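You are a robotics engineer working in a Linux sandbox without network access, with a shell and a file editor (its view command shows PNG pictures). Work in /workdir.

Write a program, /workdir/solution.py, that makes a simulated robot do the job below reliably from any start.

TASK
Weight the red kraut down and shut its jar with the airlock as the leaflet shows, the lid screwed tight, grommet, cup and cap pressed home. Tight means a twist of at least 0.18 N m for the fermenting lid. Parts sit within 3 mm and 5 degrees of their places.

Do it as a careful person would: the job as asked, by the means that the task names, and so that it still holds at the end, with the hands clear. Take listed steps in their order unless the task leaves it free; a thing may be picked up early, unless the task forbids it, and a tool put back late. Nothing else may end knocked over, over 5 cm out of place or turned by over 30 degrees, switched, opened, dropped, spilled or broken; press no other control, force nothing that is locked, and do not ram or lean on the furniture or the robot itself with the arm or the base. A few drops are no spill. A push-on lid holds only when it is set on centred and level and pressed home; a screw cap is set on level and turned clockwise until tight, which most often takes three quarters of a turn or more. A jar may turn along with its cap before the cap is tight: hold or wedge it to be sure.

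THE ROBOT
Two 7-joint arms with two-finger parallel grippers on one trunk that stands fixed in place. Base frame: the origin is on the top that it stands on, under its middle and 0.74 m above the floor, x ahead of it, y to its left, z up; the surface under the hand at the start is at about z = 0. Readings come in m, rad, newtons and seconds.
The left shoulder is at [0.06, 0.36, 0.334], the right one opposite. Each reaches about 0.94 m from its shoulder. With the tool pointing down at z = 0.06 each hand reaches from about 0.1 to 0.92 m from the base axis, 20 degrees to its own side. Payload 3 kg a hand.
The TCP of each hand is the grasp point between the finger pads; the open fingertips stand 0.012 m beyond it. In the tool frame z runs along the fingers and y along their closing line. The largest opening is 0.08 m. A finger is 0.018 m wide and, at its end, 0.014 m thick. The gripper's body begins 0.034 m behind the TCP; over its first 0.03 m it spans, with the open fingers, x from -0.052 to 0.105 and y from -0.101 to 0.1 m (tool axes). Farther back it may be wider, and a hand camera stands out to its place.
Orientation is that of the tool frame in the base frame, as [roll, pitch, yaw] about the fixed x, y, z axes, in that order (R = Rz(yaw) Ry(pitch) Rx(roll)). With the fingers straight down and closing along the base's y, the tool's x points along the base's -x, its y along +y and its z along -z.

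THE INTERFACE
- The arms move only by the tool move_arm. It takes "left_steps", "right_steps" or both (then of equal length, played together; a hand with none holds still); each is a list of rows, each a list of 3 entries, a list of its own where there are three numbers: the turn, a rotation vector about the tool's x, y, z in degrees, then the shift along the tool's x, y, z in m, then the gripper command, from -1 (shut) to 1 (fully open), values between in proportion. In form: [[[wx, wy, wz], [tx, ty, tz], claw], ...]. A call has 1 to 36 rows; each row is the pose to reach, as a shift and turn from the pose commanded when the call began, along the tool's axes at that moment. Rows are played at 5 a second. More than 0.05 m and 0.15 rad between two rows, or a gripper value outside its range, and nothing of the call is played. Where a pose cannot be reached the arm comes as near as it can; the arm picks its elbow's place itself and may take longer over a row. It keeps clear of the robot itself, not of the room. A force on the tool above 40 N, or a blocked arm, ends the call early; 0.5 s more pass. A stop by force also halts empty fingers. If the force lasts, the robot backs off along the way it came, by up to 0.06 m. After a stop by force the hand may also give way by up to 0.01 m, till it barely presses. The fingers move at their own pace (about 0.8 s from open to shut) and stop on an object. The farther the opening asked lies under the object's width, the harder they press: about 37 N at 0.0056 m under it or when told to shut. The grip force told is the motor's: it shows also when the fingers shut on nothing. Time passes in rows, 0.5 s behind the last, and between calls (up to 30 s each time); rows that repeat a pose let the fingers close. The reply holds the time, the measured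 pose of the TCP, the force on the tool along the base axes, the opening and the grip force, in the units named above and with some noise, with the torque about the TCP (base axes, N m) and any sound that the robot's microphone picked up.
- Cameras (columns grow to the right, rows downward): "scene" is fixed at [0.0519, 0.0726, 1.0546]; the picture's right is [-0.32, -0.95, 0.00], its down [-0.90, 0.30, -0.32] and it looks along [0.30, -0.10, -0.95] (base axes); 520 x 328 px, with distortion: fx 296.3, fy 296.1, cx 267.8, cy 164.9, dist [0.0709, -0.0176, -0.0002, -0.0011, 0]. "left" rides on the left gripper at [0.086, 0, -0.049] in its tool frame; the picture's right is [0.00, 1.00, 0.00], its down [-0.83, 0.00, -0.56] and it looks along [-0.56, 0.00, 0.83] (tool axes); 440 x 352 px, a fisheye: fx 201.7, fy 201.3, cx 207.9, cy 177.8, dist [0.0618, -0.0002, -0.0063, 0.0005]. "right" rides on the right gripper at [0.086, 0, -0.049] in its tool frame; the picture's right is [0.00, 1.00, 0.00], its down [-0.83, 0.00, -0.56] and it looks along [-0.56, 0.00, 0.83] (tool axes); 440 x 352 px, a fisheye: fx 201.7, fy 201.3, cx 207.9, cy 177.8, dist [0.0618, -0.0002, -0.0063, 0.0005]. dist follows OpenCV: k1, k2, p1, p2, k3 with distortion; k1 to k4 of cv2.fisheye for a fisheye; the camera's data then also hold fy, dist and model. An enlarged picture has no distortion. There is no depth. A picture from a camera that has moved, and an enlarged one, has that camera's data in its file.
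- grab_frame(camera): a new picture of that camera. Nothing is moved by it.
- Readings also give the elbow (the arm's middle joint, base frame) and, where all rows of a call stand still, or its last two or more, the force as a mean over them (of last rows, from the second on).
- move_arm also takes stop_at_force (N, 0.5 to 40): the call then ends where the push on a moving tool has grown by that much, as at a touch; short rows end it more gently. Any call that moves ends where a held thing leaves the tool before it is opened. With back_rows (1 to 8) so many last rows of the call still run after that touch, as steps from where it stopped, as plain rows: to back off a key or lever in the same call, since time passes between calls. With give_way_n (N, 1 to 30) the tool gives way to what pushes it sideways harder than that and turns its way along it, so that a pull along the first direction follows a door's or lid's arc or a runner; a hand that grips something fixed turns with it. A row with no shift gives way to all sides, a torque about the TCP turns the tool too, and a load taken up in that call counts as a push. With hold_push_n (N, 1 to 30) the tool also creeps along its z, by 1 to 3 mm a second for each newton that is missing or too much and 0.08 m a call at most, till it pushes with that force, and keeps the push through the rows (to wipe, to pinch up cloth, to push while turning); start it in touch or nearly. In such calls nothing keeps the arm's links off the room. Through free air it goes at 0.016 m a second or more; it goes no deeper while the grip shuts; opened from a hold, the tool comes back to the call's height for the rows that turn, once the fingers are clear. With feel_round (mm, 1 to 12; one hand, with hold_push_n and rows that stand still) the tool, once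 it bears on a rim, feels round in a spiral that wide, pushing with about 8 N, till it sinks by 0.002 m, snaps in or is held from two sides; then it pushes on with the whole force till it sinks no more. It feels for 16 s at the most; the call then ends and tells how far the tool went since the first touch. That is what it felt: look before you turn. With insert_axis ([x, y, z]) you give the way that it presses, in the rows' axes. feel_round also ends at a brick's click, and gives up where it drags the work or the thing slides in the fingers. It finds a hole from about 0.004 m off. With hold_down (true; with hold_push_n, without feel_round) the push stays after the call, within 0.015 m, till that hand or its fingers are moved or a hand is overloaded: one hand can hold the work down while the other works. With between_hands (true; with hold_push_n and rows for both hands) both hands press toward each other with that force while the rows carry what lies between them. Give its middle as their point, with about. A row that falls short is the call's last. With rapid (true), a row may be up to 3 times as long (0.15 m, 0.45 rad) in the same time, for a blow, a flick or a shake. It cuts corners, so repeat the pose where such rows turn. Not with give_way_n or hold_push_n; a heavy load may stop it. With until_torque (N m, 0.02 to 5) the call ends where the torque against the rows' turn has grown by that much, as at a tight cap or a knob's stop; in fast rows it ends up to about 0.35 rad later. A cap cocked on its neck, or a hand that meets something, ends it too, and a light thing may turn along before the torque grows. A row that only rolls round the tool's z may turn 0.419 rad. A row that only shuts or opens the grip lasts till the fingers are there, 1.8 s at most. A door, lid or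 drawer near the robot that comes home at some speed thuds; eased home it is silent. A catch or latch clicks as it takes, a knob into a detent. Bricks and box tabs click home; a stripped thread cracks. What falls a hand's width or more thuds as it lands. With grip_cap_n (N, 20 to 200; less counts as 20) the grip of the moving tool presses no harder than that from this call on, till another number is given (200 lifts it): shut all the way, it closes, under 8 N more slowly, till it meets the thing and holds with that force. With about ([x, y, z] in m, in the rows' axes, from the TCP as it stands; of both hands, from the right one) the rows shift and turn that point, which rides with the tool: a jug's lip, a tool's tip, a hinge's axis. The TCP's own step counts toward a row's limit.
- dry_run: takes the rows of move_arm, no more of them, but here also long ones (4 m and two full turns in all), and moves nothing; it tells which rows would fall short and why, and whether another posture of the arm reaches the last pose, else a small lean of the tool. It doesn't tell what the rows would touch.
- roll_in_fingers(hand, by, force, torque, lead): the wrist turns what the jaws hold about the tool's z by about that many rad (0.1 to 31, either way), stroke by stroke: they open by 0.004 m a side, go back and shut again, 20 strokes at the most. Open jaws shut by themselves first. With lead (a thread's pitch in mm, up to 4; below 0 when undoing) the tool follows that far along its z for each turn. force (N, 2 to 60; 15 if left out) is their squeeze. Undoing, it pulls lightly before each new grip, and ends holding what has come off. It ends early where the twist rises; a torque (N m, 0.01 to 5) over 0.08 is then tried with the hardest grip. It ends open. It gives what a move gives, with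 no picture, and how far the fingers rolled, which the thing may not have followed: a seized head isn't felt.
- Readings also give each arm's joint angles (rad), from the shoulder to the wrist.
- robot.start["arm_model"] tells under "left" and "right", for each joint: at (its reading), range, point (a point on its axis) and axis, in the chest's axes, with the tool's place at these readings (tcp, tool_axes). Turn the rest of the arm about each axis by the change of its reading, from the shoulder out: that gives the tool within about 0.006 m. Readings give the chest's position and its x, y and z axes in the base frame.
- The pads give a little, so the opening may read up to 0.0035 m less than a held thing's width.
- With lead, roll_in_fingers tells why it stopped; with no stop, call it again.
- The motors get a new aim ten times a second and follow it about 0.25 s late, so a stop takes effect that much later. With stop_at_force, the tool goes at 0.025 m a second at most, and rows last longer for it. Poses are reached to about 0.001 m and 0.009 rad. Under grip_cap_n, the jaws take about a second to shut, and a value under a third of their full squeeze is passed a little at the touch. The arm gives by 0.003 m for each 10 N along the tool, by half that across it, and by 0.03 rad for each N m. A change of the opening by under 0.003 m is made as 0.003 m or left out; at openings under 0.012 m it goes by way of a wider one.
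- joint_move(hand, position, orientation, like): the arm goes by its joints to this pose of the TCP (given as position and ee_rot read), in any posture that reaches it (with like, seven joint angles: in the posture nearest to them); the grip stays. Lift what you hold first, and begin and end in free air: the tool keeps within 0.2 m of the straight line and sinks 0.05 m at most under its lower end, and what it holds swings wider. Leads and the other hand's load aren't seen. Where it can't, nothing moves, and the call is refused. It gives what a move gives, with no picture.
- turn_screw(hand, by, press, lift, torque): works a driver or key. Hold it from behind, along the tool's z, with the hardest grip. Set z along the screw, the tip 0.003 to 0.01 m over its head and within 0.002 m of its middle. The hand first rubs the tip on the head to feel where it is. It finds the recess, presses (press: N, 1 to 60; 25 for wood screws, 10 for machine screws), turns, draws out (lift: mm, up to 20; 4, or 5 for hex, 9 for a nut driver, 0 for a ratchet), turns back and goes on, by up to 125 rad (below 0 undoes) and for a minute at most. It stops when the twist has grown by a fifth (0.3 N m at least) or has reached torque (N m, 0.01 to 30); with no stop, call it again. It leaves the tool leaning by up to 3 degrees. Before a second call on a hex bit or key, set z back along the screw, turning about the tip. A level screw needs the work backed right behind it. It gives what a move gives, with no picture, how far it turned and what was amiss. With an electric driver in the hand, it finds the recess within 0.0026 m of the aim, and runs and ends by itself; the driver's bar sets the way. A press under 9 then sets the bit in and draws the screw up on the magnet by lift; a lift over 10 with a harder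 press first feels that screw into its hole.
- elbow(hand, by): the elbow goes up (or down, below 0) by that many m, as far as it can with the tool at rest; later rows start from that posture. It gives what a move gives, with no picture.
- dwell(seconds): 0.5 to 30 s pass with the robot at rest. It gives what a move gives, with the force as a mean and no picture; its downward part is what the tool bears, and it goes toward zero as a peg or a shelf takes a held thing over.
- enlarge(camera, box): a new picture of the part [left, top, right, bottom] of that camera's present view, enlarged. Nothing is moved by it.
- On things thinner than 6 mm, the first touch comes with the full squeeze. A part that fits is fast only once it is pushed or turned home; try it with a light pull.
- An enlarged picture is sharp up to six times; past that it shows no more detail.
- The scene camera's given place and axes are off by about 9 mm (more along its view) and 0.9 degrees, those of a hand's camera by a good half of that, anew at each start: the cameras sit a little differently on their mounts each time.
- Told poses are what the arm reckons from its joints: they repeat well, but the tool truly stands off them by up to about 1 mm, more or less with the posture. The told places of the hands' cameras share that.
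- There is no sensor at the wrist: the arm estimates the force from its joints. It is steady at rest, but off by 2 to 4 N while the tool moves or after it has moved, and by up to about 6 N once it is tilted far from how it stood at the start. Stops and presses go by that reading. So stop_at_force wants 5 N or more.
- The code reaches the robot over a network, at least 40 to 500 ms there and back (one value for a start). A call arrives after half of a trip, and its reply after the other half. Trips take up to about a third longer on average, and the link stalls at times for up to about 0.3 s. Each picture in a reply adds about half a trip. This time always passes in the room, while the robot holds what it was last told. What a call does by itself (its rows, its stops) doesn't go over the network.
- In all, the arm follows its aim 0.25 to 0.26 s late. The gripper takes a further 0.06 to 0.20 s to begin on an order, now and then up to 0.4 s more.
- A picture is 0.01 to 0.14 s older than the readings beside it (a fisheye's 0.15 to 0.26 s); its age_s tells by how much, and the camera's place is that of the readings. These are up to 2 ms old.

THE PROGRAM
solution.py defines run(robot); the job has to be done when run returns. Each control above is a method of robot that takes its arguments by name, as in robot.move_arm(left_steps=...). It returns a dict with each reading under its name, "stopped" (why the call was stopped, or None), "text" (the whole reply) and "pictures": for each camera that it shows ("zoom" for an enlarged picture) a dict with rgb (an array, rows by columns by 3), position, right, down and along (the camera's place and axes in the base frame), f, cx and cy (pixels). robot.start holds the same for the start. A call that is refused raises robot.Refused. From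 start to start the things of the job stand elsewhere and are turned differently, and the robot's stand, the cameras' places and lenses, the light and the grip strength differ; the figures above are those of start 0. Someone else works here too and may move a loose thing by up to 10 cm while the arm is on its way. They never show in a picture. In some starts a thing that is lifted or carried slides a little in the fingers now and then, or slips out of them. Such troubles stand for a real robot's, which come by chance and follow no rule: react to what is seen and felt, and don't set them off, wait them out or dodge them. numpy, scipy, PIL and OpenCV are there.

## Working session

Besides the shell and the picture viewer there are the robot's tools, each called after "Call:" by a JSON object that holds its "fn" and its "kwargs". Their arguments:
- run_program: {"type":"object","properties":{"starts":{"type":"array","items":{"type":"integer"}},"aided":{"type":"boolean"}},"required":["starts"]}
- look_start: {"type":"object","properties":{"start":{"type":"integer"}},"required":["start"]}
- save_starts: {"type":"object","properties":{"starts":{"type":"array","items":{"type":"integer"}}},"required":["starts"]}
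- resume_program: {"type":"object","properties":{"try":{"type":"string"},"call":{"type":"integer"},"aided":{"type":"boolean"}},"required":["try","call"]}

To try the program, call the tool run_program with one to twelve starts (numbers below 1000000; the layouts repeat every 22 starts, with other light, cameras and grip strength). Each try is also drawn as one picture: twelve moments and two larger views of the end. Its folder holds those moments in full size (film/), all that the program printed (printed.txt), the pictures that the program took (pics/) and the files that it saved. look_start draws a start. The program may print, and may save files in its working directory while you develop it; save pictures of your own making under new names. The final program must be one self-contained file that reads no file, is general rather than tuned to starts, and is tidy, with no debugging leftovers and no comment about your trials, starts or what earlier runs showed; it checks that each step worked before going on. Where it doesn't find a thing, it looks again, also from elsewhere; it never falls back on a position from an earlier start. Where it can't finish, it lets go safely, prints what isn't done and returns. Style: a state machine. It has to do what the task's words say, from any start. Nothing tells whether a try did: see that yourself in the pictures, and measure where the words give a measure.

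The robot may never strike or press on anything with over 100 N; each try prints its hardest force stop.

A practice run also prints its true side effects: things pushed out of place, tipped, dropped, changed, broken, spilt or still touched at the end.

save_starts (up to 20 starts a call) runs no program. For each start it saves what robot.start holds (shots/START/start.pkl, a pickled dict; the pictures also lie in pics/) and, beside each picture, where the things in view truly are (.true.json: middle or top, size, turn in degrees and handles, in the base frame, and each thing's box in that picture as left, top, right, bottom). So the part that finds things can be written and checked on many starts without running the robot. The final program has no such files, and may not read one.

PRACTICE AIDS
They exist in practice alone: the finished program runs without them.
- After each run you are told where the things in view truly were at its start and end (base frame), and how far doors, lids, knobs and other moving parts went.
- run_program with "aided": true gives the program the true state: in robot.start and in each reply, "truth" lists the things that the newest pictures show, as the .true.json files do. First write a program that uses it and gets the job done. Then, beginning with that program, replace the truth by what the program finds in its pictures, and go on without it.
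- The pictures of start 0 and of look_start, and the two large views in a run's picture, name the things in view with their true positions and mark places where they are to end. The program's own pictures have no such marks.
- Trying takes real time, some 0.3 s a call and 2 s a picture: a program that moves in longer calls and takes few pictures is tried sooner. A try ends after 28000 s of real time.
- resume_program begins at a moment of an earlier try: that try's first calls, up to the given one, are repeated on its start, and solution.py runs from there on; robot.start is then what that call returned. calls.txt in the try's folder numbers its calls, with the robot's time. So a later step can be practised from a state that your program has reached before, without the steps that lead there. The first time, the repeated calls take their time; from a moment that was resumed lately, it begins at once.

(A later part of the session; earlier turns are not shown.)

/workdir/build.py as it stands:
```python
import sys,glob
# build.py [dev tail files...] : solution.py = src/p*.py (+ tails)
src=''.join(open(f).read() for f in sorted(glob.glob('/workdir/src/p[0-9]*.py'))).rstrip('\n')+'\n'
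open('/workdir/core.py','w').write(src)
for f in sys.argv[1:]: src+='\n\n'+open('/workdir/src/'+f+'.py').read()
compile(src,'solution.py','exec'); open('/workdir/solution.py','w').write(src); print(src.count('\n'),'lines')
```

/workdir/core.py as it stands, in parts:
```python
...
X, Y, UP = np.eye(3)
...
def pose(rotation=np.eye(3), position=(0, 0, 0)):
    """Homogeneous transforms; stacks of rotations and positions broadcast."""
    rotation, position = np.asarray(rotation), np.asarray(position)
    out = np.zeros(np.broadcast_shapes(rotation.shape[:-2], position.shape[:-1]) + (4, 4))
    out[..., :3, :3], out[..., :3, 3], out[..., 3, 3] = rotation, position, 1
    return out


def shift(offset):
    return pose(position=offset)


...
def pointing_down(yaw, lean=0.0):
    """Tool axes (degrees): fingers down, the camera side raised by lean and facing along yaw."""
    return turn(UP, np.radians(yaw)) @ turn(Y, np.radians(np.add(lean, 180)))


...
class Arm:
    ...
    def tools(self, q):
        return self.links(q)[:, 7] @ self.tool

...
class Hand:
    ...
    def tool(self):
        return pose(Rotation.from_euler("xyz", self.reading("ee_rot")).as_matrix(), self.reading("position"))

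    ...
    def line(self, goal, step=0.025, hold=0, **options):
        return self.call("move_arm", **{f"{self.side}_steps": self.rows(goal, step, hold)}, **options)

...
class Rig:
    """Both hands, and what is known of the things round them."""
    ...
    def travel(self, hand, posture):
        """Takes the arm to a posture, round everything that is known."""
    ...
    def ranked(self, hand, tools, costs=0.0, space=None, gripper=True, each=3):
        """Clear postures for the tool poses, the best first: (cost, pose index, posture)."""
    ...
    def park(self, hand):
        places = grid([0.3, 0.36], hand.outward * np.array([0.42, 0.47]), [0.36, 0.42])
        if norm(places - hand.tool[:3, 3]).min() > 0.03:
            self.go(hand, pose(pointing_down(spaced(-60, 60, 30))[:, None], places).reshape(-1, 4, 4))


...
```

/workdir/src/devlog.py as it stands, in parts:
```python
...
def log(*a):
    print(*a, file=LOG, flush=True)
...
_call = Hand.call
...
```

```bash
cd /workdir && head -90 runs/014_start18/log.txt | cut -c1-330
```

```text
== prepare packing disc cpu0 
  #1 t1 l move 4r [0. 0. 0.] [  0.2  -0.1 -85.4] c80 -> [626.2 153.1 369.9] F[-0.3  1.  -0.2] Tz0.10 w80.0 g0 
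  #2 t3 l move 4r [0. 0. 0.] [126.2  -0.1   0.3] c80 -> [500.  152.7 369.8] F[ 1.2  1.5 -0.7] Tz-0.04 w80.0 g0 
  #3 t4 r move 1r [0. 0. 0.] [0. 0. 0.] c80 -> [ 526.9 -366.6  379.5] F[ 0.3  0.1 -0.1] Tz0.01 w80.0 g0 
  #4 t4 r move 1r [0. 0. 0.] [26.9  0.   0.1] c80 -> [ 500.6 -366.8  379.4] F[ 1.  -1.2  0.1] Tz-0.05 w80.0 g0 
  #5 t6 l join position=[0.36, 0.42, 0.42] -> [359.8 419.9 420.4] F[ 1.3 -0.1 -0.8] Tz0.05 w80.0 g0 dq 0.01 q[-0.1 -0.8 -0.1  2.6 -0.1  1.4  0.4] 
  #6 t8 r join position=[0.36, -0.42, 0.42] -> [ 359.8 -420.3  419.9] F[ 0.9  0.9 -0.3] Tz-0.02 w80.0 g0 dq 0.01 q[-0.1 -0.8 -0.1  2.6 -0.   1.4 -0.2] 
  #7 t9 l join position=[0.33, 0.3, 0.33] -> [330.3 299.9 329.6] F[ 1.1  1.7 -0.8] Tz0.26 w80.0 g0 dq 0.00 q[ 0.1 -0.6  0.1  2.6  0.1  1.5  0.1] 
  #8 t11 l move 3r [0 0 0] [0. 0. 0.] c12 -> [330.2 299.8 329.9] F[ 1.1  1.8 -1.2] Tz0.17 w11.5 g0 
  #11 t14 l move 3r [0 0 0] [0. 0. 0.] c40 -> [330.2 299.8 329.9] F[ 1.1  1.8 -1.2] Tz0.16 w39.7 g0 
  #14 t16 l move 3r [0 0 0] [0. 0. 0.] c80 -> [330.2 299.8 329.9] F[ 1.   1.7 -1.2] Tz0.15 w79.6 g0 
  #19 t19 l join position=[0.26, 0.1, 0.33] -> [259.7  99.7 329.8] F[0.4 2.4 0.2] Tz0.08 w79.6 g0 dq 0.00 q[ 0.4 -0.5  0.3  2.5  0.4  1.4  0.5] 
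  #21 t21 l join position=[0.36, 0.42, 0.33] -> [359.3 420.4 329.7] F[0.6 0.7 0. ] Tz0.13 w79.6 g0 dq 0.01 q[-0.1 -0.5 -0.1  2.5 -0.1  1.5 -0.1] 
  #23 t23 l join position=[0.36, 0.42, 0.42] -> [359.7 419.7 419.7] F[ 0.5  0.7 -1.4] Tz0.00 w79.6 g0 dq 0.01 q[-0.1 -0.8 -0.1  2.6 -0.   1.4 -0.2] 
  #24 t24 r join position=[0.33, -0.3, 0.33] -> [ 329.9 -299.2  329.5] F[ 2.5 -0.7  0.5] Tz-0.08 w80.0 g0 dq 0.01 q[ 0.  -0.6  0.2  2.6  0.1  1.5  0.1] 
  #25 t26 r move 3r [0 0 0] [0. 0. 0.] c12 -> [ 329.7 -300.3  330.2] F[0.8 0.8 0.6] Tz-0.10 w11.5 g0 
  #28 t28 r move 3r [0 0 0] [0. 0. 0.] c40 -> [ 329.7 -300.3  330.2] F[0.8 0.8 0.6] Tz-0.09 w39.5 g0 
  #31 t31 r move 3r [0 0 0] [0. 0. 0.] c80 -> [ 329.7 -300.3  330.2] F[0.9 0.7 0.8] Tz-0.09 w79.6 g0 
  #36 t34 r join position=[0.26, -0.1, 0.33] -> [259.6 -99.7 329.7] F[1.4 1.  1.5] Tz-0.13 w79.6 g0 dq 0.01 q[ 0.3 -0.6  0.4  2.5  0.4  1.5  0.5] 
  #38 t36 r join position=[0.36, -0.42, 0.33] -> [ 359.6 -419.9  329.9] F[ 1.9  1.9 -0.4] Tz0.00 w79.6 g0 dq 0.01 q[-0.1 -0.5 -0.1  2.5 -0.1  1.5 -0.1] 
== find packing disc cpu11 
  #40 t49 r join position=[0.438, -0.138, 0.266] -> [ 438.5 -138.9  265.7] F[1.2 0.3 0.3] Tz-0.09 w79.6 g0 dq 0.02 q[ 0.3 -0.1  0.2  2.3  0.2  1.2  0.5] 
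  #41 t51 r join position=[0.263, 0.161, 0.182] -> [262.9 160.9 182.1] F[2.3 1.  0.8] Tz-0.01 w79.6 g0 dq 0.00 q[0.7 0.3 0.4 2.1 0.4 0.9 1.1] 
   F0 identify packing disc v[8] foot [243.1 165.9  10.4] tilt 1.2 moved [ 1.1 -2.1  0.4] 1.2deg q0.79 o0.97 err [-0.1 -0.9  0.4] tilt 0 margin 218
  #44 t56 r join position=[0.24, 0.158, 0.119] -> [240.1 157.7 118.7] F[1.2 0.4 0. ] Tz-0.11 w79.6 g0 dq 0.02 q[ 0.8  0.4  0.4  2.2 -0.3  0.6  0.1] 
   F1 identify packing disc v[9, 8] foot [243.  166.1  10.5] tilt 0.1 moved [0.1 0.  0.1] 0.1deg q0.80 o0.96 err [-0.  -0.9  0.5] tilt 0 margin 459
   F2 identify weight v[8, 10] foot [333.9 308.3   9.6] tilt 0.8 moved [ 4.9 14.3 -1.4] 0.8deg q0.94 o0.40 err [-0.1 -0.9 -0.4] tilt 0 margin 561
   F3 identify seal v[8, 10] foot [380.9 193.2   8.8] tilt 0.3 moved [  6.9   4.2 -10.9] 0.3deg q0.86 o0.69 err [ 1.  -0.8 -0.9] tilt 0 margin 636
== pick packing disc cpu14 
  #48 t65 r join position=[0.243, 0.166, 0.1] -> [242.7 165.9 100.1] F[ 0.8 -0.8  1. ] Tz-0.05 w79.6 g0 dq 0.01 q[ 0.8  0.4  0.4  2.2 -0.3  0.6  0.4] 
  #50 t66 r move 1r [ 0.1 -0.  -0. ] [-0.4 -0.1 -0.1] c80 -> [242.9 165.8 100.2] F[ 0.8 -0.8  0.9] Tz-0.05 w79.6 g0 
  #51 t68 r move 3r [0 0 0] [0. 0. 0.] c19 -> [243.  166.6 100.1] F[ 1.4 -2.   1.5] Tz-0.02 w19.3 g0 
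   F4 measure packing disc v[11] foot [243.5 166.1  10.2] tilt 0.1 moved [ 0.5 -0.  -0.3] 0.1deg q0.85 o0.95 err [ 0.5 -0.9  0.2] tilt 0 
  #54 t70 r move 2r [ 0.  -0.1  0.1] [ 0.2 -0.8 40.2] c19 -> [243.9 165.5  59.8] F[ 0.4 -0.8  1.2] Tz-0.17 w19.3 g0 
  #55 t71 r move 1r [ 0.  -0.1  0.1] [-0.3  0.6 -0.1] c19 -> [243.7 166.4  59.8] F[ 0.4 -0.8  0.1] Tz-0.10 w19.3 g0 
  #56 t73 r move 6r [ 0.  -0.1  0.1] [ 0.4 -0.  29.9] c19 stop_at_force=8 -> [243.2 166.7  30.7] F[-1.1  1.2 -1.1] Tz-0.03 w19.3 g0 
  #57 t74 r move 3r [0 0 0] [0. 0. 0.] c0 grip_cap_n=35 -> [243.4 166.6  30.3] F[-0.7  0.6 -0.3] Tz0.01 w12.0 g38 
  #58 t76 r move 5r [0. 0. 0.] [ -0.1  -0.1 -20. ] c0 -> [243.3 165.7  50.1] F[-0.4  2.4 -1.9] Tz-0.08 w12.0 g38 
  #59 t78 r move 8r [0. 0. 0.] [  -0.2   -0.5 -112.1] c0 -> [243.3 166.3 162.9] F[-0.1  0.5 -0.3] Tz-0.13 w12.0 g38 
== examine packing disc cpu19 
   F5 measure packing disc v[12] foot [243.6 166.3 142.5] tilt 0.3 moved [ 0.4  0.6 -0.1] 0.3deg q0.93 o0.95 err [ 0.5  0.2 -0.5] tilt 0 
== set_on packing disc cpu19 
  #62 t80 r join position=[0.323, 0.054, 0.192] -> [322.6  54.6 192.6] F[0.4 0.6 0.1] Tz-0.08 w12.0 g38 dq 0.06 q[ 0.6  0.1  0.4  2.4 -0.   0.7  0.3] 
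  #64 t81 r move 1r [-0.3 -0.1 -0.2] [ 0.3 -0.2  0.4] c0 -> [322.6  54.4 192.5] F[-0.5  1.1 -0.1] Tz-0.16 w12.0 g38 
   F6 measure jar v[14] foot [278.6   8.6   0.4] tilt 0.0 moved [1.9 0.2 0.4] 0.0deg q0.84 o0.48 err [-0.4 -0.4  0.4] tilt 0 
  #68 t84 r move 3r [ 0.2  0.3 -0. ] [63.8 -1.6 37.9] c0 -> [278.4   7.4 153.8] F[-0.4  0.7  1.9] Tz-0.09 w12.0 g38 
   F7 measure packing disc v[15] foot [278.6   7.3 134. ] tilt 0.7 moved [-0.2 -0.2  0.2] 0.3deg q0.82 o0.94 err [ 0.8  0.4 -0. ] tilt 1 
   F8 measure jar v[14, 16] foot [278.5   8.4  -0.1] tilt 0.1 moved [-0.1 -0.2 -0.1] 0.1deg q0.60 o0.12 err [-0.5 -0.5 -0.1] tilt 0 
  #72 t86 r move 1r [ 0.2 -0.7  0. ] [-0.6  1.   8. ] c0 -> [277.8   9.1 146. ] F[1.5 1.1 0.4] Tz-0.08 w12.0 g38 
  #73 t87 r move 1r [-0.2  0.2 -0. ] [ 0.  -0.9 -0. ] c0 -> [278.9   7.9 146.1] F[1.2 1.5 0.1] Tz-0.06 w12.0 g38 
  #74 t88 r move 1r [-0.2  0.2 -0. ] [-0.1  0.7  0.1] c0 -> [278.9   7.9 145.9] F[1.7 0.6 0.7] Tz-0.02 w12.0 g38 
  #75 t91 r move 15r [ 0.2 -0.2 -0. ] [-0.1  0.7 43.9] c0 stop_at_force=7 -> [278.2   9.1 108.4] F[ 0.5 -0.8  0.5] Tz0.03 w12.0 g38 stopped in row 15 (right hand): the force on the tool changed by as much as was asked; the commanded pose now lies on the row's line, as far along as the tool got
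   above seat 3.4 off [-0.4  0.7] tilt 0.3 lean 0
  #76 t97 r move 5r [0. 0. 0.] [0. 0. 0.] c0 hold_push_n=10 feel_round=3 insert_axis=[-0.0, -0.0, 1.0] -> [278.5   4.9 109. ] F[2.1 1.8 1. ] Tz-0.07 w12.0 g38 the right tool went since the first touch: [0.0001, -0.0042, 0.0008] | stopped in row 5 (right hand): it sank and bears again, or is held from two sides; the commanded pos
   above seat 4.0 off [ 0.2 -3.3] tilt 1.0 lean 1
== note packing disc cpu20 it does not go down to its seat
== recover packing disc cpu20 
  #77 t98 l move 3r [0 0 0] [0. 0. 0.] c80 -> [360.2 420.3 419.7] F[ 0.7  1.1 -0.6] Tz0.07 w79.6 g0 
  #78 t100 r move 4r [0. 0. 0.] [ -1.1  -0.  -60. ] c0 -> [278.2   4.1 168.5] F[ 1.7  0.8 -1.3] Tz-0.18 w12.0 g38 
== examine packing disc cpu20 
   F9 measure packing disc v[17] foot [278.4   4.4 149.1] tilt 0.8 moved [-0.1 -0.1  0.3] 0.0deg q0.83 o0.93 err [ 0.3 -0.7  0.1] tilt 1 
== set_on packing disc cpu20 
  #81 t103 r join position=[0.278, 0.074, 0.192] -> [278.2  73.8 191.2] F[-0.3 -0.4 -1.1] Tz-0.07 w12.0 g38 dq 0.05 q[ 0.7  0.   0.4  2.4 -0.   0.7 -0.4] 
  #83 t104 r move 1r [ 0.  -0.2 -0.2] [ 0.2 -0.3 -0.5] c0 -> [278.4  73.4 192.1] F[-0.6  0.7 -0.1] Tz0.08 w12.0 g38 
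   F10 measure jar v[19] foot [279.2   7.2   0.1] tilt 0.1 moved [ 0.7 -1.3  0.1] 0.1deg q0.89 o0.50 err [0.3 0.1 0.1] tilt 0 
  #87 t107 r move 4r [ 0.   0.4 -0. ] [66.5 -0.6 37.7] c0 -> [279.9   6.8 154.1] F[1.6 0.2 1.4] Tz-0.06 w12.0 g38 
   F11 measure packing disc v[20] foot [279.6   6.8 134.4] tilt 0.4 moved [-0.   0.1 -0. ] 0.3deg q0.79 o0.95 err [-0.4 -0.1  0.4] tilt 1 
   F12 measure jar v[19, 21] foot [279.3   7.   -0.5] tilt 0.0 moved [ 0.1 -0.2 -0.5] 0.0deg q0.62 o0.12 err [ 0.3 -0.1 -0.5] tilt 0 
  #91 t109 r move 1r [-0.3 -0.3 -0. ] [-0.1  0.3  8.4] c0 -> [279.6   7.1 145.4] F[-0.2  0.8  1.3] Tz0.01 w12.0 g38 
  #92 t110 r move 1r [-0.3  0.1 -0. ] [ 0.1  0.2 -0.3] c0 -> [279.6   7.2 146.5] F[0.3 1.1 0.7] Tz-0.07 w12.0 g38 
  #93 t111 r move 1r [ 0.2  0.1 -0.1] [0.2 0.2 0.8] c0 -> [278.6   7.2 145.2] F[0.2 0.3 0.7] Tz-0.05 w12.0 g38 
  #94 t114 r move 15r [ 0.2  0.1 -0. ] [ 0.3 -1.  43.5] c0 stop_at_force=7 -> [279.6   6.5 108. ] F[ 0.1  2.8 -0.4] Tz0.07 w12.0 g38 stopped in row 15 (right hand): the force on the tool changed by as much as was asked; the commanded pose now lies on the row's line, as far along as the tool got
   above seat 3.3 off [ 0.3 -0.5] tilt 0.2 lean 0
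  #95 t121 r move 5r [0. 0. 0.] [0. 0. 0.] c0 hold_push_n=10 feel_round=3 insert_axis=[0.004, -0.001, 1.0] -> [278.5   3.8 108. ] F[0.4 1.  2.1] Tz-0.04 w12.0 g38 the right tool went since the first touch: [-0.0013, -0.0028, 0.0001] | stopped in row 5 (right hand): it sank and bears again, or is held from two sides; the commande
   above seat 3.3 off [-0.7 -3.2] tilt 0.6 lean 1
== note packing disc cpu20 it does not go down to its seat
== recover packing disc cpu20 
  #96 t122 l move 3r [0 0 0] [0. 0. 0.] c80 -> [360.2 420.4 419.7] F[ 0.8  1.1 -0.6] Tz0.03 w79.6 g0 
  #97 t123 r move 4r [0. 0. 0.] [ -0.2  -0.6 -60. ] c0 -> [278.5   4.2 168.2] F[-1.7  0.1 -0.4] Tz-0.07 w12.0 g38 
== examine packing disc cpu20 
   F13 measure packing disc v[22] foot [278.7   4.  148.9] tilt 0.6 moved [-0.1 -0.2  0.5] 0.1deg q0.77 o0.95 err [-0.4 -0.   0.9] tilt 1 
== set_on packing disc cpu20 
  #100 t126 r join position=[0.312, 0.063, 0.191] -> [312.2  63.2 192.1] F[ 1.7  0.4 -0.6] Tz-0.11 w12.0 g38 dq 0.03 q[ 0.6  0.1  0.4  2.4 -0.   0.7  0. ] 
  #102 t127 r move 1r [0.1 0.1 0.3] [-0.1  0.3  0.9] c0 -> [312.   63.9 190.4] F[1.4 0.8 0.1] Tz-0.04 w12.0 g38 
   F14 measure jar v[24] foot [281.    4.1   0.3] tilt 0.1 moved [ 1.7 -2.8  0.3] 0.1deg q0.84 o0.51 err [-0.   0.   0.3] tilt 0 
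  #106 t130 r move 4r [ 0.1 -0.  -0. ] [67.1 -3.6 37.1] c0 -> [281.4   4.  153.6] F[0.9 1.2 0.5] Tz-0.04 w12.0 g38 
   F15 measure packing disc v[25] foot [281.1   3.6 133.7] tilt 0.2 moved [ 0.1  0.1 -0.2] 0.1deg q0.84 o0.96 err [ 0.1 -0.4 -0.3] tilt 0 
   F16 measure jar v[24, 26] foot [281.    4.   -0.2] tilt 0.1 moved [ 0.  -0.1 -0.2] 0.1deg q0.60 o0.12 err [-0.1 -0.1 -0.2] tilt 0 
  #110 t132 r move 1r [ 0.2  0.1 -0. ] [-0.3  0.3  7.7] c0 -> [281.    4.3 146.1] F[ 0.2  0.3 -1.1] Tz-0.01 w12.0 g38 
  #111 t133 r move 1r [-0.2  0.2 -0. ] [ 0.1 -0.2  0.7] c0 -> [281.2   4.4 145. ] F[0.4 1.4 0. ] Tz-0.01 w12.0 g38 
```

```bash
cd /workdir && grep -m1 "since the first" runs/014_start18/log.txt; grep -n "overload\|above 40\|stopped" runs/014_start1/log.txt | grep -v "as much as was asked\|it sank" | head -3| cut -c1-600; grep -A14 "not sit right" runs/014_start18/log.txt | cut -c1-250;  grep -B12 "not sit right" runs/014_start18/log.txt | cut -c1-250; cat > src/dev3.py <<'E'
def run(robot):
    np.set_printoptions(precision=2)
    rig = Rig(robot)
    for hand in rig.hands:
        hand.line(shift(UP * max(0.37 - hand.tool[2, 3], 0)) @ hand.tool)
        hand.line(shift(X * min(0.5 - hand.tool[0, 3], 0)) @ hand.tool, 0.04)
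    for hand in rig.hands: rig.park(hand)
    for hand in rig.hands:
      for yaw, lean in ((20, 0), (90 * hand.outward, 72)):
        goal = pose(pointing_down(yaw, lean), [0.28, 0, 0.27])
        q = next(rig.ranked(hand, goal[None]))[2]; rig.travel(hand, q)
        cmd = hand.arm.tools(q[None])[0]
        def err(): return f"{(hand.tool[:3, 3] - cmd[:3, 3]) * 1e3}"
        def move(off, n, hold=0, **k):
            nonlocal cmd
            t = cmd[:3, :3].T @ off
            _call(hand, 'move_arm', **{hand.side + '_steps': [[[0, 0, 0], (t * min(i / n, 1)).tolist(), 1] for i in range(1, n + hold + 1)]}, **k); cmd = shift(off) @ cmd
            return err()
        def rests(n): 
            out = []
            for _ in range(n): _call(hand, 'dwell', seconds=0.5); out.append(err())
            return ' '.join(out)
        log('##', hand.side, lean, err(), rests(10))
        log('## fast', move(np.array([0.05, 0.03, -0.03]), 3), rests(8))
        log('## back', move(np.array([-0.05, -0.03, 0]), 3), rests(3))
        log('## down', *[move(UP * -0.004, 2, stop_at_force=7) for _ in range(8)], rests(3))
        log('## up', move(UP * 0.032, 3), rests(2))
        log('## slow', *[move(UP * -0.008, 8, stop_at_force=7) for _ in range(4)], rests(3))
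        move(UP * 0.06, 3)
      rig.park(hand)
E
python3 build.py devlog dev3
```

```text
  #76 t97 r move 5r [0. 0. 0.] [0. 0. 0.] c0 hold_push_n=10 feel_round=3 insert_axis=[-0.0, -0.0, 1.0] -> [278.5   4.9 109. ] F[2.1 1.8 1. ] Tz-0.07 w12.0 g38 the right tool went since the first touch: [0.0001, -0.0042, 0.0008] | stopped in row 5 (right hand): it sank and bears again, or is held from two sides; the commanded pose is now the measured one
214:  #229 t358 r move 5r [0. 0. 0.] [0. 0. 0.] c0 hold_push_n=10 feel_round=3 insert_axis=[-0.017, 0.001, 1.0] -> [273.8 -47.1 104.5] F[-1.4 -2.5  3.4] Tz0.11 w11.6 g37 the right tool went since the first touch: [0.0002, 0.0023, -0.0001] | stops so far: 1, the hardest at 60 N | stopped in row 5 (right hand): the force on the tool passed its limit at 60 N (the readings are from after the stop); the commanded pose is now the measured one
== note packing disc cpu24 it does not sit right
== recover packing disc cpu24 
  #203 t259 l move 3r [0 0 0] [0. 0. 0.] c80 -> [360.3 420.2 419.7] F[ 0.9  1.4 -0.5] Tz0.00 w79.6 g0 
  #204 t260 r move 4r [0. 0. 0.] [  5.3  -0.  -59.8] c80 -> [283.3  -3.7 256.5] F[ 1.7  0.2 -0.8] Tz-0.08 w79.8 g0 
  #205 t261 r move 3r [0 0 0] [0. 0. 0.] c80 -> [283.4  -3.6 256.2] F[ 1.7  0.2 -0.7] Tz-0.07 w79.8 g0 
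== find packing disc cpu24 
  #206 t264 r join position=[0.302, -0.014, 0.261] -> [301.2 -14.3 261.3] F[0.8 2.  0.8] Tz-0.01 w79.8 g0 dq 0.01 q[ 0.4 -0.2  0.4  2.5  0.6  1.1  1. ] 
  #209 t267 r join position=[0.36, -0.42, 0.42] -> [ 360.2 -420.5  420.5] F[2.6 1.4 0.6] Tz-0.10 w79.8 g0 dq 0.02 q[-0.1 -0.8 -0.1  2.6 -0.   1.4  0.9] 
  #210 t268 l join position=[0.356, 0.274, 0.332] -> [355.9 273.7 331.9] F[ 1.3  1.8 -1.6] Tz0.21 w79.6 g0 dq 0.00 q[ 0.1 -0.5  0.1  2.5  0.1  1.5  0.2] 
  #212 t270 l join position=[0.297, 0.117, 0.342] -> [296.4 117.1 341.6] F[ 0.8  2.4 -0.7] Tz0.06 w79.6 g0 dq 0.00 q[ 0.4 -0.5  0.3  2.5  0.3  1.5  0.5] 
  #214 t272 l join position=[0.366, 0.459, 0.338] -> [365.6 458.8 337.7] F[ 0.   0.3 -1.8] Tz0.04 w79.6 g0 dq 0.00 q[-0.1 -0.5 -0.2  2.5 -0.2  1.5 -0.2] 
  #216 t274 r join position=[0.352, -0.269, 0.333] -> [ 352.5 -268.7  332.9] F[2.2 0.1 1.4] Tz-0.19 w79.8 g0 dq 0.01 q[ 0.1 -0.5  0.1  2.5  0.1  1.5  0.2] 
  #218 t275 r join position=[0.248, -0.098, 0.323] -> [247.8 -97.3 324.1] F[2.1 1.4 0.9] Tz-0.03 w79.8 g0 dq 0.00 q[ 0.4 -0.6  0.4  2.6  0.4  1.4  0.5] 
  #220 t277 r join position=[0.382, -0.446, 0.332] -> [ 382.4 -446.6  332. ] F[ 2.   0.  -0.9] Tz-0.09 w79.8 g0 dq 0.01 q[-0.1 -0.4 -0.1  2.5 -0.1  1.5 -0.2] 
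== note packing disc cpu28 the jar is not found
   above seat 3.3 off [ 0.1 -0.3] tilt 0.1 lean 0
  #191 t240 r move 5r [0. 0. 0.] [0. 0. 0.] c0 hold_push_n=10 feel_round=3 insert_axis=[0.002, -0.0, 1.0] -> [282.8  -4.4 106. ] F[ 0.6  0.3 -0.1] Tz-0.05 w11.8 g38 the right tool went since the first touch: [-0.0002, -0.0039, -0.0003] | stopped in r
   above seat 2.9 off [ 0.  -3.7] tilt 0.5 lean 0
  #192 t242 r move 3r [0 0 0] [0. 0. 0.] c19 grip_cap_n=200 -> [282.8  -4.4 106. ] F[ 0.6  0.3 -0.4] Tz-0.06 w18.9 g0 
  #193 t243 r move 4r [0. 0. 0.] [  0.   0. -25.] c19 -> [282.7  -4.7 131.1] F[ 1.7  0.5 -0.4] Tz-0.25 w18.9 g0 
  #194 t244 r move 5r [0. 0. 0.] [  0.3  -0.1 -60. ] c19 -> [282.3  -4.4 191.3] F[ 0.3 -0.8  0. ] Tz-0.13 w18.9 g0 
  #195 t246 r move 3r [0 0 0] [0. 0. 0.] c80 -> [282.3  -4.4 191.2] F[ 0.4 -0.9 -0.4] Tz-0.11 w79.8 g0 
== check packing disc cpu24 
  #196 t249 r join position=[0.295, 0.008, 0.188] -> [294.9   7.3 188.1] F[ 0.3 -0.2 -1.6] Tz-0.09 w79.8 g0 dq 0.03 q[ 0.4 -0.   0.5  2.4  0.1  0.9 -1.2] 
  #197 t252 r join position=[0.311, 0.012, 0.191] -> [310.6  12.4 190.5] F[ 0.8 -0.7  0. ] Tz-0.22 w79.8 g0 dq 0.07 q[0.5 0.1 0.5 2.2 0.1 1.2 0.3] 
  #200 t256 r join position=[0.284, -0.004, 0.196] -> [284.   -3.7 196.5] F[0.1 1.3 0.1] Tz-0.12 w79.8 g0 dq 0.02 q[ 0.1 -0.2  0.9  2.6  0.4  0.7  1.7] 
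   F33 measure packing disc v[47, 48] foot [283.3  -4.1  89. ] tilt 0.2 moved [0.  0.1 1.1] 0.6deg q0.89 o0.92 err [ 0.4 -0.   1. ] tilt 0 
== note packing disc cpu24 it does not sit right
1733 lines
```

Call:
{"fn": "run_program", "kwargs": {"starts": [1], "aided": true}}

```text
start 1: the program ran to its end; ended at 288 s after 197 calls; force stops 0; side effects: none; picture: runs/015_start1/film.png
truly, at the start (base frame, m): kraut jar middle [0.272, -0.041, 0.061], turned 98.0 degrees; packing disc middle [0.177, 0.197, 0.025], turned 3.0 degrees; pickling weight middle [0.278, 0.356, 0.021], turned 136.0 degrees; jar seal middle [0.376, 0.135, 0.015], turned 152.0 degrees; airlock bell middle [0.283, -0.312, 0.029], turned 122.0 degrees; fermenting lid middle [0.235, -0.216, 0.03], turned -89.0 degrees; rubber grommet middle [0.328, -0.31, 0.02], turned -25.0 degrees; airlock cup middle [0.434, -0.257, 0.028], turned -57.0 degrees; airlock cap middle [0.427, -0.324, 0.023], turned 166.0 degrees; kraut jar leaflet middle [0.582, 0.037, 0.133], turned -87.0 degrees; kraut jar parts board middle [0.311, -0.245, 0.015], turned -89.0 degrees; blue t-shirt middle [0.285, -0.566, 0.028], its own corners (two of the hem, then the upper outer ends) [[0.222, -0.548, 0.002], [0.251, -0.635, 0.002], [0.281, -0.662, 0.001], [0.241, -0.484, 0.001]], the middle of its top edge [0.385, -0.587, 0.002], 20% lying open
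truly, at the end (base frame, m): kraut jar middle [0.272, -0.041, 0.061], turned 98.0 degrees; packing disc middle [0.177, 0.197, 0.025], turned 3.0 degrees; pickling weight middle [0.278, 0.356, 0.021], turned 136.0 degrees; jar seal middle [0.376, 0.135, 0.015], turned 152.0 degrees; airlock bell middle [0.283, -0.312, 0.029], turned 122.0 degrees; fermenting lid middle [0.235, -0.216, 0.03], turned -89.0 degrees; rubber grommet middle [0.328, -0.31, 0.02], turned -25.0 degrees; airlock cup middle [0.434, -0.257, 0.028], turned -57.0 degrees; airlock cap middle [0.427, -0.324, 0.023], turned 166.0 degrees; blue t-shirt middle [0.285, -0.566, 0.028], its own corners (two of the hem, then the upper outer ends) [[0.222, -0.548, 0.002], [0.251, -0.635, 0.002], [0.281, -0.662, 0.001], [0.241, -0.484, 0.001]], the middle of its top edge [0.385, -0.587, 0.002], 20% lying open
```

```bash
cd /workdir && grep "^##" runs/015_start1/log.txt | sed 's/  */ /g; s/\[ /[/g; s/ \]/]/g'
```

```text
## left 0 [-0.4 -0.61 -0.5] [-0. -0.31 -0.1] [-0. -0.31 -0.1] [-0. -0.31 -0.1] [-0.1 -0.31 -0.1] [-0. -0.31 -0.1] [-0. -0.31 -0.1] [-0. -0.31 -0.1] [-0. -0.31 -0.1] [-0. -0.31 -0.1] [-0. -0.31 -0.1]
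## fast [0.1 -0.21 -0.3] [-0. -0.11 -0.1] [-0. -0.11 -0.1] [-0. -0.11 -0.1] [-0. -0.11 -0.1] [-0. -0.11 -0.1] [-0. -0.11 -0.1] [-0. -0.11 -0.1] [-0. -0.11 -0.1]
## back [-0.3 0.29 -0.5] [-0. 0.29 -0.5] [-0. 0.29 -0.4] [-0. 0.29 -0.4]
## down [0.3 0.19 -0.1] [0.1 0.19 0.2] [0.1 0.09 -0.1] [0.3 -0.01 0.4] [0.2 0.09 0.2] [0.1 -0.21 0.3] [-0.3 -0.21 -0.] [0.2 -0.51 0.4] [0.2 -0.51 0.5] [0.2 -0.51 0.5] [0.2 -0.51 0.5]
## up [-0. 0.39 -0.] [-0. 0.39 -0.2] [-0. 0.39 -0.2]
## slow [-0.3 0.09 -0.] [-0. -0.21 -0.1] [0.1 -0.11 -0.2] [-0.2 -0.41 -0.3] [-0.2 -0.41 -0.1] [-0.2 -0.41 -0.1] [-0.2 -0.41 -0.1]
## left 72 [-0.3 0.1 -0.51] [-0.4 -0.1 -0.41] [-0.4 -0.1 -0.41] [-0.4 -0.1 -0.41] [-0.4 -0.1 -0.41] [-0.4 -0.1 -0.41] [-0.4 -0.1 -0.41] [-0.4 -0.1 -0.41] [-0.4 -0.1 -0.41] [-0.4 -0.1 -0.41] [-0.4 -0.1 -0.41]
## fast [0. -0.3 -0.31] [0.2 0.7 -0.21] [0.2 0.7 -0.21] [0.2 0.7 -0.21] [0.2 0.7 -0.21] [0.2 0.7 -0.21] [0.2 0.7 -0.21] [0.2 0.7 -0.21] [0.2 0.7 -0.21]
## back [-0.8 0.7 -0.31] [-0.3 0.6 -0.01] [-0.3 0.6 -0.01] [-0.3 0.6 -0.01]
## down [-0.5 0.7 -0.21] [-0.3 0.6 0.19] [0.2 0.3 0.09] [-0.1 0.4 0.49] [-0.1 0.2 0.49] [-0.4 0.3 0.19] [-0.4 0.2 0.39] [0.1 0.5 0.39] [0.1 0.5 0.49] [0.1 0.5 0.49] [0.1 0.5 0.49]
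## up [0.1 1.3 -0.01] [0.3 1.2 -0.01] [0.3 1.2 -0.01]
## slow [0.5 0. -0.01] [0.2 0.2 0.69] [-0.1 0.1 -0.21] [0. -0.1 -0.11] [0. -0.1 -0.11] [-0.1 -0.1 -0.11] [-0.1 -0.1 -0.11]
## right 0 [-0.42 -0.39 -0.3] [-0.32 -0.39 -0.2] [-0.32 -0.39 -0.2] [-0.32 -0.39 -0.2] [-0.32 -0.39 -0.2] [-0.42 -0.39 -0.2] [-0.32 -0.39 -0.2] [-0.32 -0.39 -0.2] [-0.42 -0.39 -0.2] [-0.42 -0.39 -0.2] [-0.32 -0.39 -0.2]
## fast [0.18 -0.09 0.2] [0.08 -0.29 0.1] [0.08 -0.19 0.1] [0.08 -0.19 0.1] [0.08 -0.19 0.1] [0.08 -0.19 0.1] [0.08 -0.29 0.1] [0.08 -0.19 0.1] [0.08 -0.19 0.1]
## back [-0.12 -0.39 -0.1] [-0.12 -0.09 -0.1] [-0.12 -0.09 -0.] [-0.02 -0.09 -0.]
## down [0.08 -0.09 0.3] [-0.32 -0.19 -0.4] [-0.02 0.01 0.2] [0.28 0.21 -0.] [0.18 -0.09 -0.] [0.08 0.11 0.1] [-0.12 0.21 -0.5] [0.18 0.31 -0.] [0.18 0.31 0.1] [0.18 0.31 0.1] [0.18 0.31 0.1]
## up [-0.12 -0.29 -0.1] [-0.12 -0.29 -0.1] [-0.12 -0.29 -0.1]
## slow [0.18 -0.09 0.2] [-0.02 0.11 0.5] [-0.02 0.11 -0.4] [-0.32 -0.29 -0.1] [-0.32 -0.19 0.1] [-0.32 -0.19 0.1] [-0.32 -0.19 0.1]
## right 72 [0.2 -0.3 -0.2] [0.1 -0.4 -0.1] [0.1 -0.4 -0.1] [0.1 -0.4 -0.1] [0.2 -0.4 -0.1] [0.1 -0.4 -0.1] [0.2 -0.4 -0.1] [0.2 -0.4 -0.1] [0.2 -0.4 -0.1] [0.2 -0.4 -0.1] [0.1 -0.4 -0.1]
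## fast [-1. 0.1 -0.5] [-0.9 0.1 -0.5] [-0.9 0.1 -0.5] [-0.9 0.1 -0.5] [-0.9 0.1 -0.5] [-0.9 0.1 -0.5] [-0.9 0.1 -0.5] [-0.9 0.1 -0.5] [-0.9 0.1 -0.5]
## back [-0.2 -0.3 0.] [-0.2 -0.3 0.] [-0.2 -0.3 0.] [-0.2 -0.3 0.]
## down [0.5 -0. -0.2] [0.5 -0. 0.2] [0.2 -0.1 0.2] [0.1 -0. 0.4] [-0.1 0.1 0.] [-0.1 0.2 0.2] [-0.2 0.2 0.8] [0.6 0.3 0.5] [0.4 0.3 0.5] [0.4 0.3 0.5] [0.4 0.3 0.5]
## up [-0.1 -0.1 0.3] [0.1 -0.2 0.1] [0.2 -0.2 0.1]
## slow [0. -0.4 0.3] [-0.2 -0.1 0.3] [0.8 -0.2 0.7] [0.4 0.1 0.8] [0.3 0.1 0.8] [0.3 0.1 0.8] [0.3 0.1 0.8]
```

```bash
cd /workdir && ls && wc -l src/*.py && cat build.py && cat src/p0_head.py src/p1_things.py
```

```text
build.py
core.py
data.py
geo.py
mock.py
mont.py
pics
runs
shots
solution.py
src
start0
v
   46 src/dev1.py
   30 src/dev2.py
   30 src/dev3.py
   76 src/devlog.py
   98 src/p0_head.py
  107 src/p1_things.py
  224 src/p2a_view.py
  234 src/p2b_find.py
  193 src/p3_arm.py
  250 src/p4_hand.py
  173 src/p5_lookout.py
   93 src/p6_steps.py
  251 src/p7_job.py
 1805 total
import sys,glob
# build.py [dev tail files...] : solution.py = src/p*.py (+ tails)
src=''.join(open(f).read() for f in sorted(glob.glob('/workdir/src/p[0-9]*.py'))).rstrip('\n')+'\n'
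open('/workdir/core.py','w').write(src)
for f in sys.argv[1:]: src+='\n\n'+open('/workdir/src/'+f+'.py').read()
compile(src,'solution.py','exec'); open('/workdir/solution.py','w').write(src); print(src.count('\n'),'lines')
"""Weights the red kraut down and shuts its jar with the airlock, in the leaflet's order.

Every part is a body of revolution. The hand cameras, calibrated against the fingers, find the
parts by colour and measure them by fitting their outlines. A state machine (class Job) takes each
part through find, pick, set, fasten and check. Lengths are in metres, except in the tables
marked as millimetres.
"""
import itertools

import cv2
import numpy as np
from scipy.sparse.csgraph import dijkstra
from scipy.spatial import cKDTree
from scipy.spatial.transform import Rotation

MM = 0.001
X, Y, UP = np.eye(3)
SIDES = ("left", "right")


class Setback(Exception):
    """A step did not work out; the state machine decides what comes next."""


# ---------------------------------------------------------------- geometry

def norm(v):
    return np.linalg.norm(v, axis=-1)


def unit(v):
    v = np.asarray(v, float)
    return v / np.maximum(norm(v), 1e-12)[..., None]


def dot(a, b):
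    return (a * b).sum(-1)


def degrees_between(a, b):
    return np.degrees(np.arccos(np.clip(dot(a, b), -1, 1)))


def turn(axis, angle):
    """Rotation matrices about a unit axis, for an angle or an array of angles (rad)."""
    k = np.cross(np.eye(3), axis)
    angle = np.asarray(angle, float)[..., None, None]
    return np.eye(3) + np.sin(angle) * k + (1 - np.cos(angle)) * (k @ k)


def swing(a, b):
    """The shortest rotation that takes unit vector a to unit vector b."""
    normal = np.cross(a, b)
    axis = unit(normal) if norm(normal) > 1e-9 else across(a)[0]
    return turn(axis, np.arctan2(norm(normal), a @ b))


def across(axis):
    """Two unit vectors that make a right-handed frame with the axis."""
    first = unit(np.cross(Y if abs(axis[1]) < 0.9 else X, axis))
    return first, np.cross(axis, first)


def pose(rotation=np.eye(3), position=(0, 0, 0)):
    """Homogeneous transforms; stacks of rotations and positions broadcast."""
    rotation, position = np.asarray(rotation), np.asarray(position)
    out = np.zeros(np.broadcast_shapes(rotation.shape[:-2], position.shape[:-1]) + (4, 4))
    out[..., :3, :3], out[..., :3, 3], out[..., 3, 3] = rotation, position, 1
    return out


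def shift(offset):
    return pose(position=offset)


def inverse(t):
    back = np.swapaxes(t[..., :3, :3], -1, -2)
    return pose(back, -(back @ t[..., :3, 3:])[..., 0])


def carry(t, points):
    """Points (n, 3) moved by a transform, or by each of a stack of transforms."""
    return points @ np.swapaxes(t[..., :3, :3], -1, -2) + t[..., None, :3, 3]


def grid(*ranges):
    return np.stack(np.meshgrid(*ranges, indexing="ij"), -1).reshape(-1, len(ranges))


def spaced(low, high, step):
    return np.linspace(low, high, int(np.ceil(abs(high - low) / step - 1e-9)) + 1)


def pointing_down(yaw, lean=0.0):
    """Tool axes (degrees): fingers down, the camera side raised by lean and facing along yaw."""
    return turn(UP, np.radians(yaw)) @ turn(Y, np.radians(np.add(lean, 180)))


# ---------------------------------------------------------------- the things

BOARD = 0.01                          # top of the boards that the parts lie on
REACH_X, BEHIND_X, REACH_Y = 0.72, -0.3, (-0.85, 0.66)     # the arms keep inside these bounds
SHELF = (0.5, 0.76)                   # and out of the corner beyond this x and above this z


class Shape:
    """A body of revolution: its profile (radius, height) runs from the foot outward, up and back."""

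    def __init__(self, name, colour, profile):
        self.name, self.colour = name, colour
        self.profile = MM * np.array(profile, float)
        self.radius, self.height = self.profile.max(0)
        self.reach = np.hypot(self.radius, self.height / 2)
        points = []
        for a, b in zip(self.profile, self.profile[1:]):
            for part in spaced(0, 1, 0.004 / max(norm(b - a), 0.004)):
                radius, height = a + (b - a) * part
                angle = spaced(0, 2 * np.pi, 0.005 / max(radius, 0.003))[1:]
                points.append(np.c_[radius * np.cos(angle), radius * np.sin(angle), height + 0 * angle])
        self.points = np.vstack(points)


class Body:
    """A shape at a place: the middle of its foot and its axis."""

    def __init__(self, shape, foot, axis=UP):
        self.shape, self.foot, self.axis = shape, np.array(foot, float), unit(axis)
        self.frame = pose(np.array([*across(self.axis), self.axis]).T, self.foot)

    @classmethod
    def around(cls, shape, middle, axis):
        return cls(shape, middle - axis * shape.height / 2, axis)

    def at(self, height):
        return self.foot + self.axis * height

    @property
    def middle(self):
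        return self.at(self.shape.height / 2)

    @property
    def tilt(self):
        return degrees_between(self.axis, UP)

    def moved(self, t):
        return Body(self.shape, carry(t, self.foot[None])[0], t[:3, :3] @ self.axis)

    def points(self):
        return carry(self.frame, self.shape.points)

    def lowest(self):
        radius, height = self.shape.profile.T
        return self.foot[2] + (height * self.axis[2] - radius * norm(self.axis[:2])).min()

    def first_hit(self, origins, directions, beyond=0.0):
        """How far each ray goes, from beyond on, until it meets the body; infinite if it misses."""
        o = ((origins - self.foot) @ self.frame[:3, :3]).T[..., None]
        d = (directions @ self.frame[:3, :3]).T[..., None]
        (radius, height), (out, rise) = self.shape.profile[:-1].T, np.diff(self.shape.profile, axis=0).T
        rise = np.where(rise == 0, 1e-5, rise)
        base, slope = radius + out / rise * (o[2] - height), out / rise * d[2]
        a = d[0] ** 2 + d[1] ** 2 - slope ** 2 + 1e-12
        b = o[0] * d[0] + o[1] * d[1] - base * slope
        square = b * b - a * (o[0] ** 2 + o[1] ** 2 - base ** 2)
        t = (np.multiply.outer([-1, 1], np.sqrt(abs(square))) - b) / a
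        part = (o[2] + t * d[2] - height) / rise
        return np.where((square >= 0) & (part >= 0) & (part <= 1) & (t > beyond), t, np.inf).min((0, 2))

    def edges(self, eye, step):
        """Points and tangents along the rims, and along the flanks as they outline from the eye."""
        local = (eye - self.foot) @ self.frame[:3, :3]
        points, tangents = [], []
        for radius, height in np.unique(self.shape.profile[self.shape.profile[:, 0] > 0], axis=0):
            angle = spaced(0, 2 * np.pi, min(step / radius, 0.3))[1:]
            points.append(np.c_[radius * np.cos(angle), radius * np.sin(angle), height + 0 * angle])
            tangents.append(np.c_[-np.sin(angle), np.cos(angle), 0 * angle])
        for a, b in zip(self.shape.profile, self.shape.profile[1:]):
            out, rise = b - a
            cosine = (a[0] + out / rise * (local[2] - a[1])) / norm(local[:2]) if rise > 0.004 else 1
            if abs(cosine) < 0.97:
                for angle in np.arctan2(local[1], local[0]) + np.arccos(cosine) * np.array([-1, 1]):
                    lift = np.array([[np.cos(angle), np.sin(angle), 0], UP])
                    part = spaced(0.15, 0.85, min(step / rise, 0.35))[:, None]
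                    points.append((a + (b - a) * part) @ lift)
                    tangents.append(unit((b - a) @ lift) + 0 * part)
        return carry(self.frame, np.vstack(points)), np.vstack(tangents) @ self.frame[:3, :3].T


# Profiles in millimetres.
JAR = Shape("jar", "magenta", [(0, 0), (59.2, 0), (59.2, 10), (57, 10), (57, 91.5), (46.7, 102), (46.7, 122),
                               (42.8, 122), (42.8, 102), (53, 89), (53, 85), (0, 85)])
DISC = Shape("packing disc", "green", [(0, 0), (40.9, 0), (40.9, 3.4), (6, 3.4), (6, 28.2), (4.5, 30), (0, 30)])
WEIGHT = Shape("weight", "blue", [(6.9, 0), (38.4, 0), (38.4, 12), (17, 12), (17, 28), (6.9, 28), (6.9, 0)])
SEAL = Shape("seal", "orange", [(39, 0), (42, 0), (42, 8), (46.9, 8), (46.9, 10.5), (39, 10.5), (39, 0)])
LID = Shape("lid", "white", [(49, 0), (51.8, 0), (51.8, 20), (24, 20), (24, 40), (8.6, 40), (8.6, 17), (49, 17),
                             (49, 0)])
GROMMET = Shape("grommet", "black", [(5.3, 0), (7.7, 0), (7.7, 10), (14, 10), (14, 20), (6, 20), (5.3, 0)])
CUP = Shape("cup", "white", [(0, 0), (4.6, 0), (4.6, 19), (17.5, 19), (17.5, 41.1), (17.5, 42.5), (17.5, 58.4),
                             (16, 58.4), (16, 22), (4.6, 22), (4.6, 66), (0, 66)])
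BELL = Shape("bell", "yellow", [(6.8, 0), (9.5, 0), (9.5, 37.5), (0, 37.5), (0, 35), (6.8, 35), (6.8, 0)])
CAP = Shape("cap", "red", [(18, 0), (20.9, 0), (20.9, 24), (0, 24), (0, 22), (18, 22), (18, 0)])
STAND = Shape("cup's stand", "brown", [(6.5, 0), (15, 0), (15, 20), (6.5, 20), (6.5, 0)])
PARTS = (DISC, WEIGHT, SEAL, LID, GROMMET, CUP, BELL, CAP)
```

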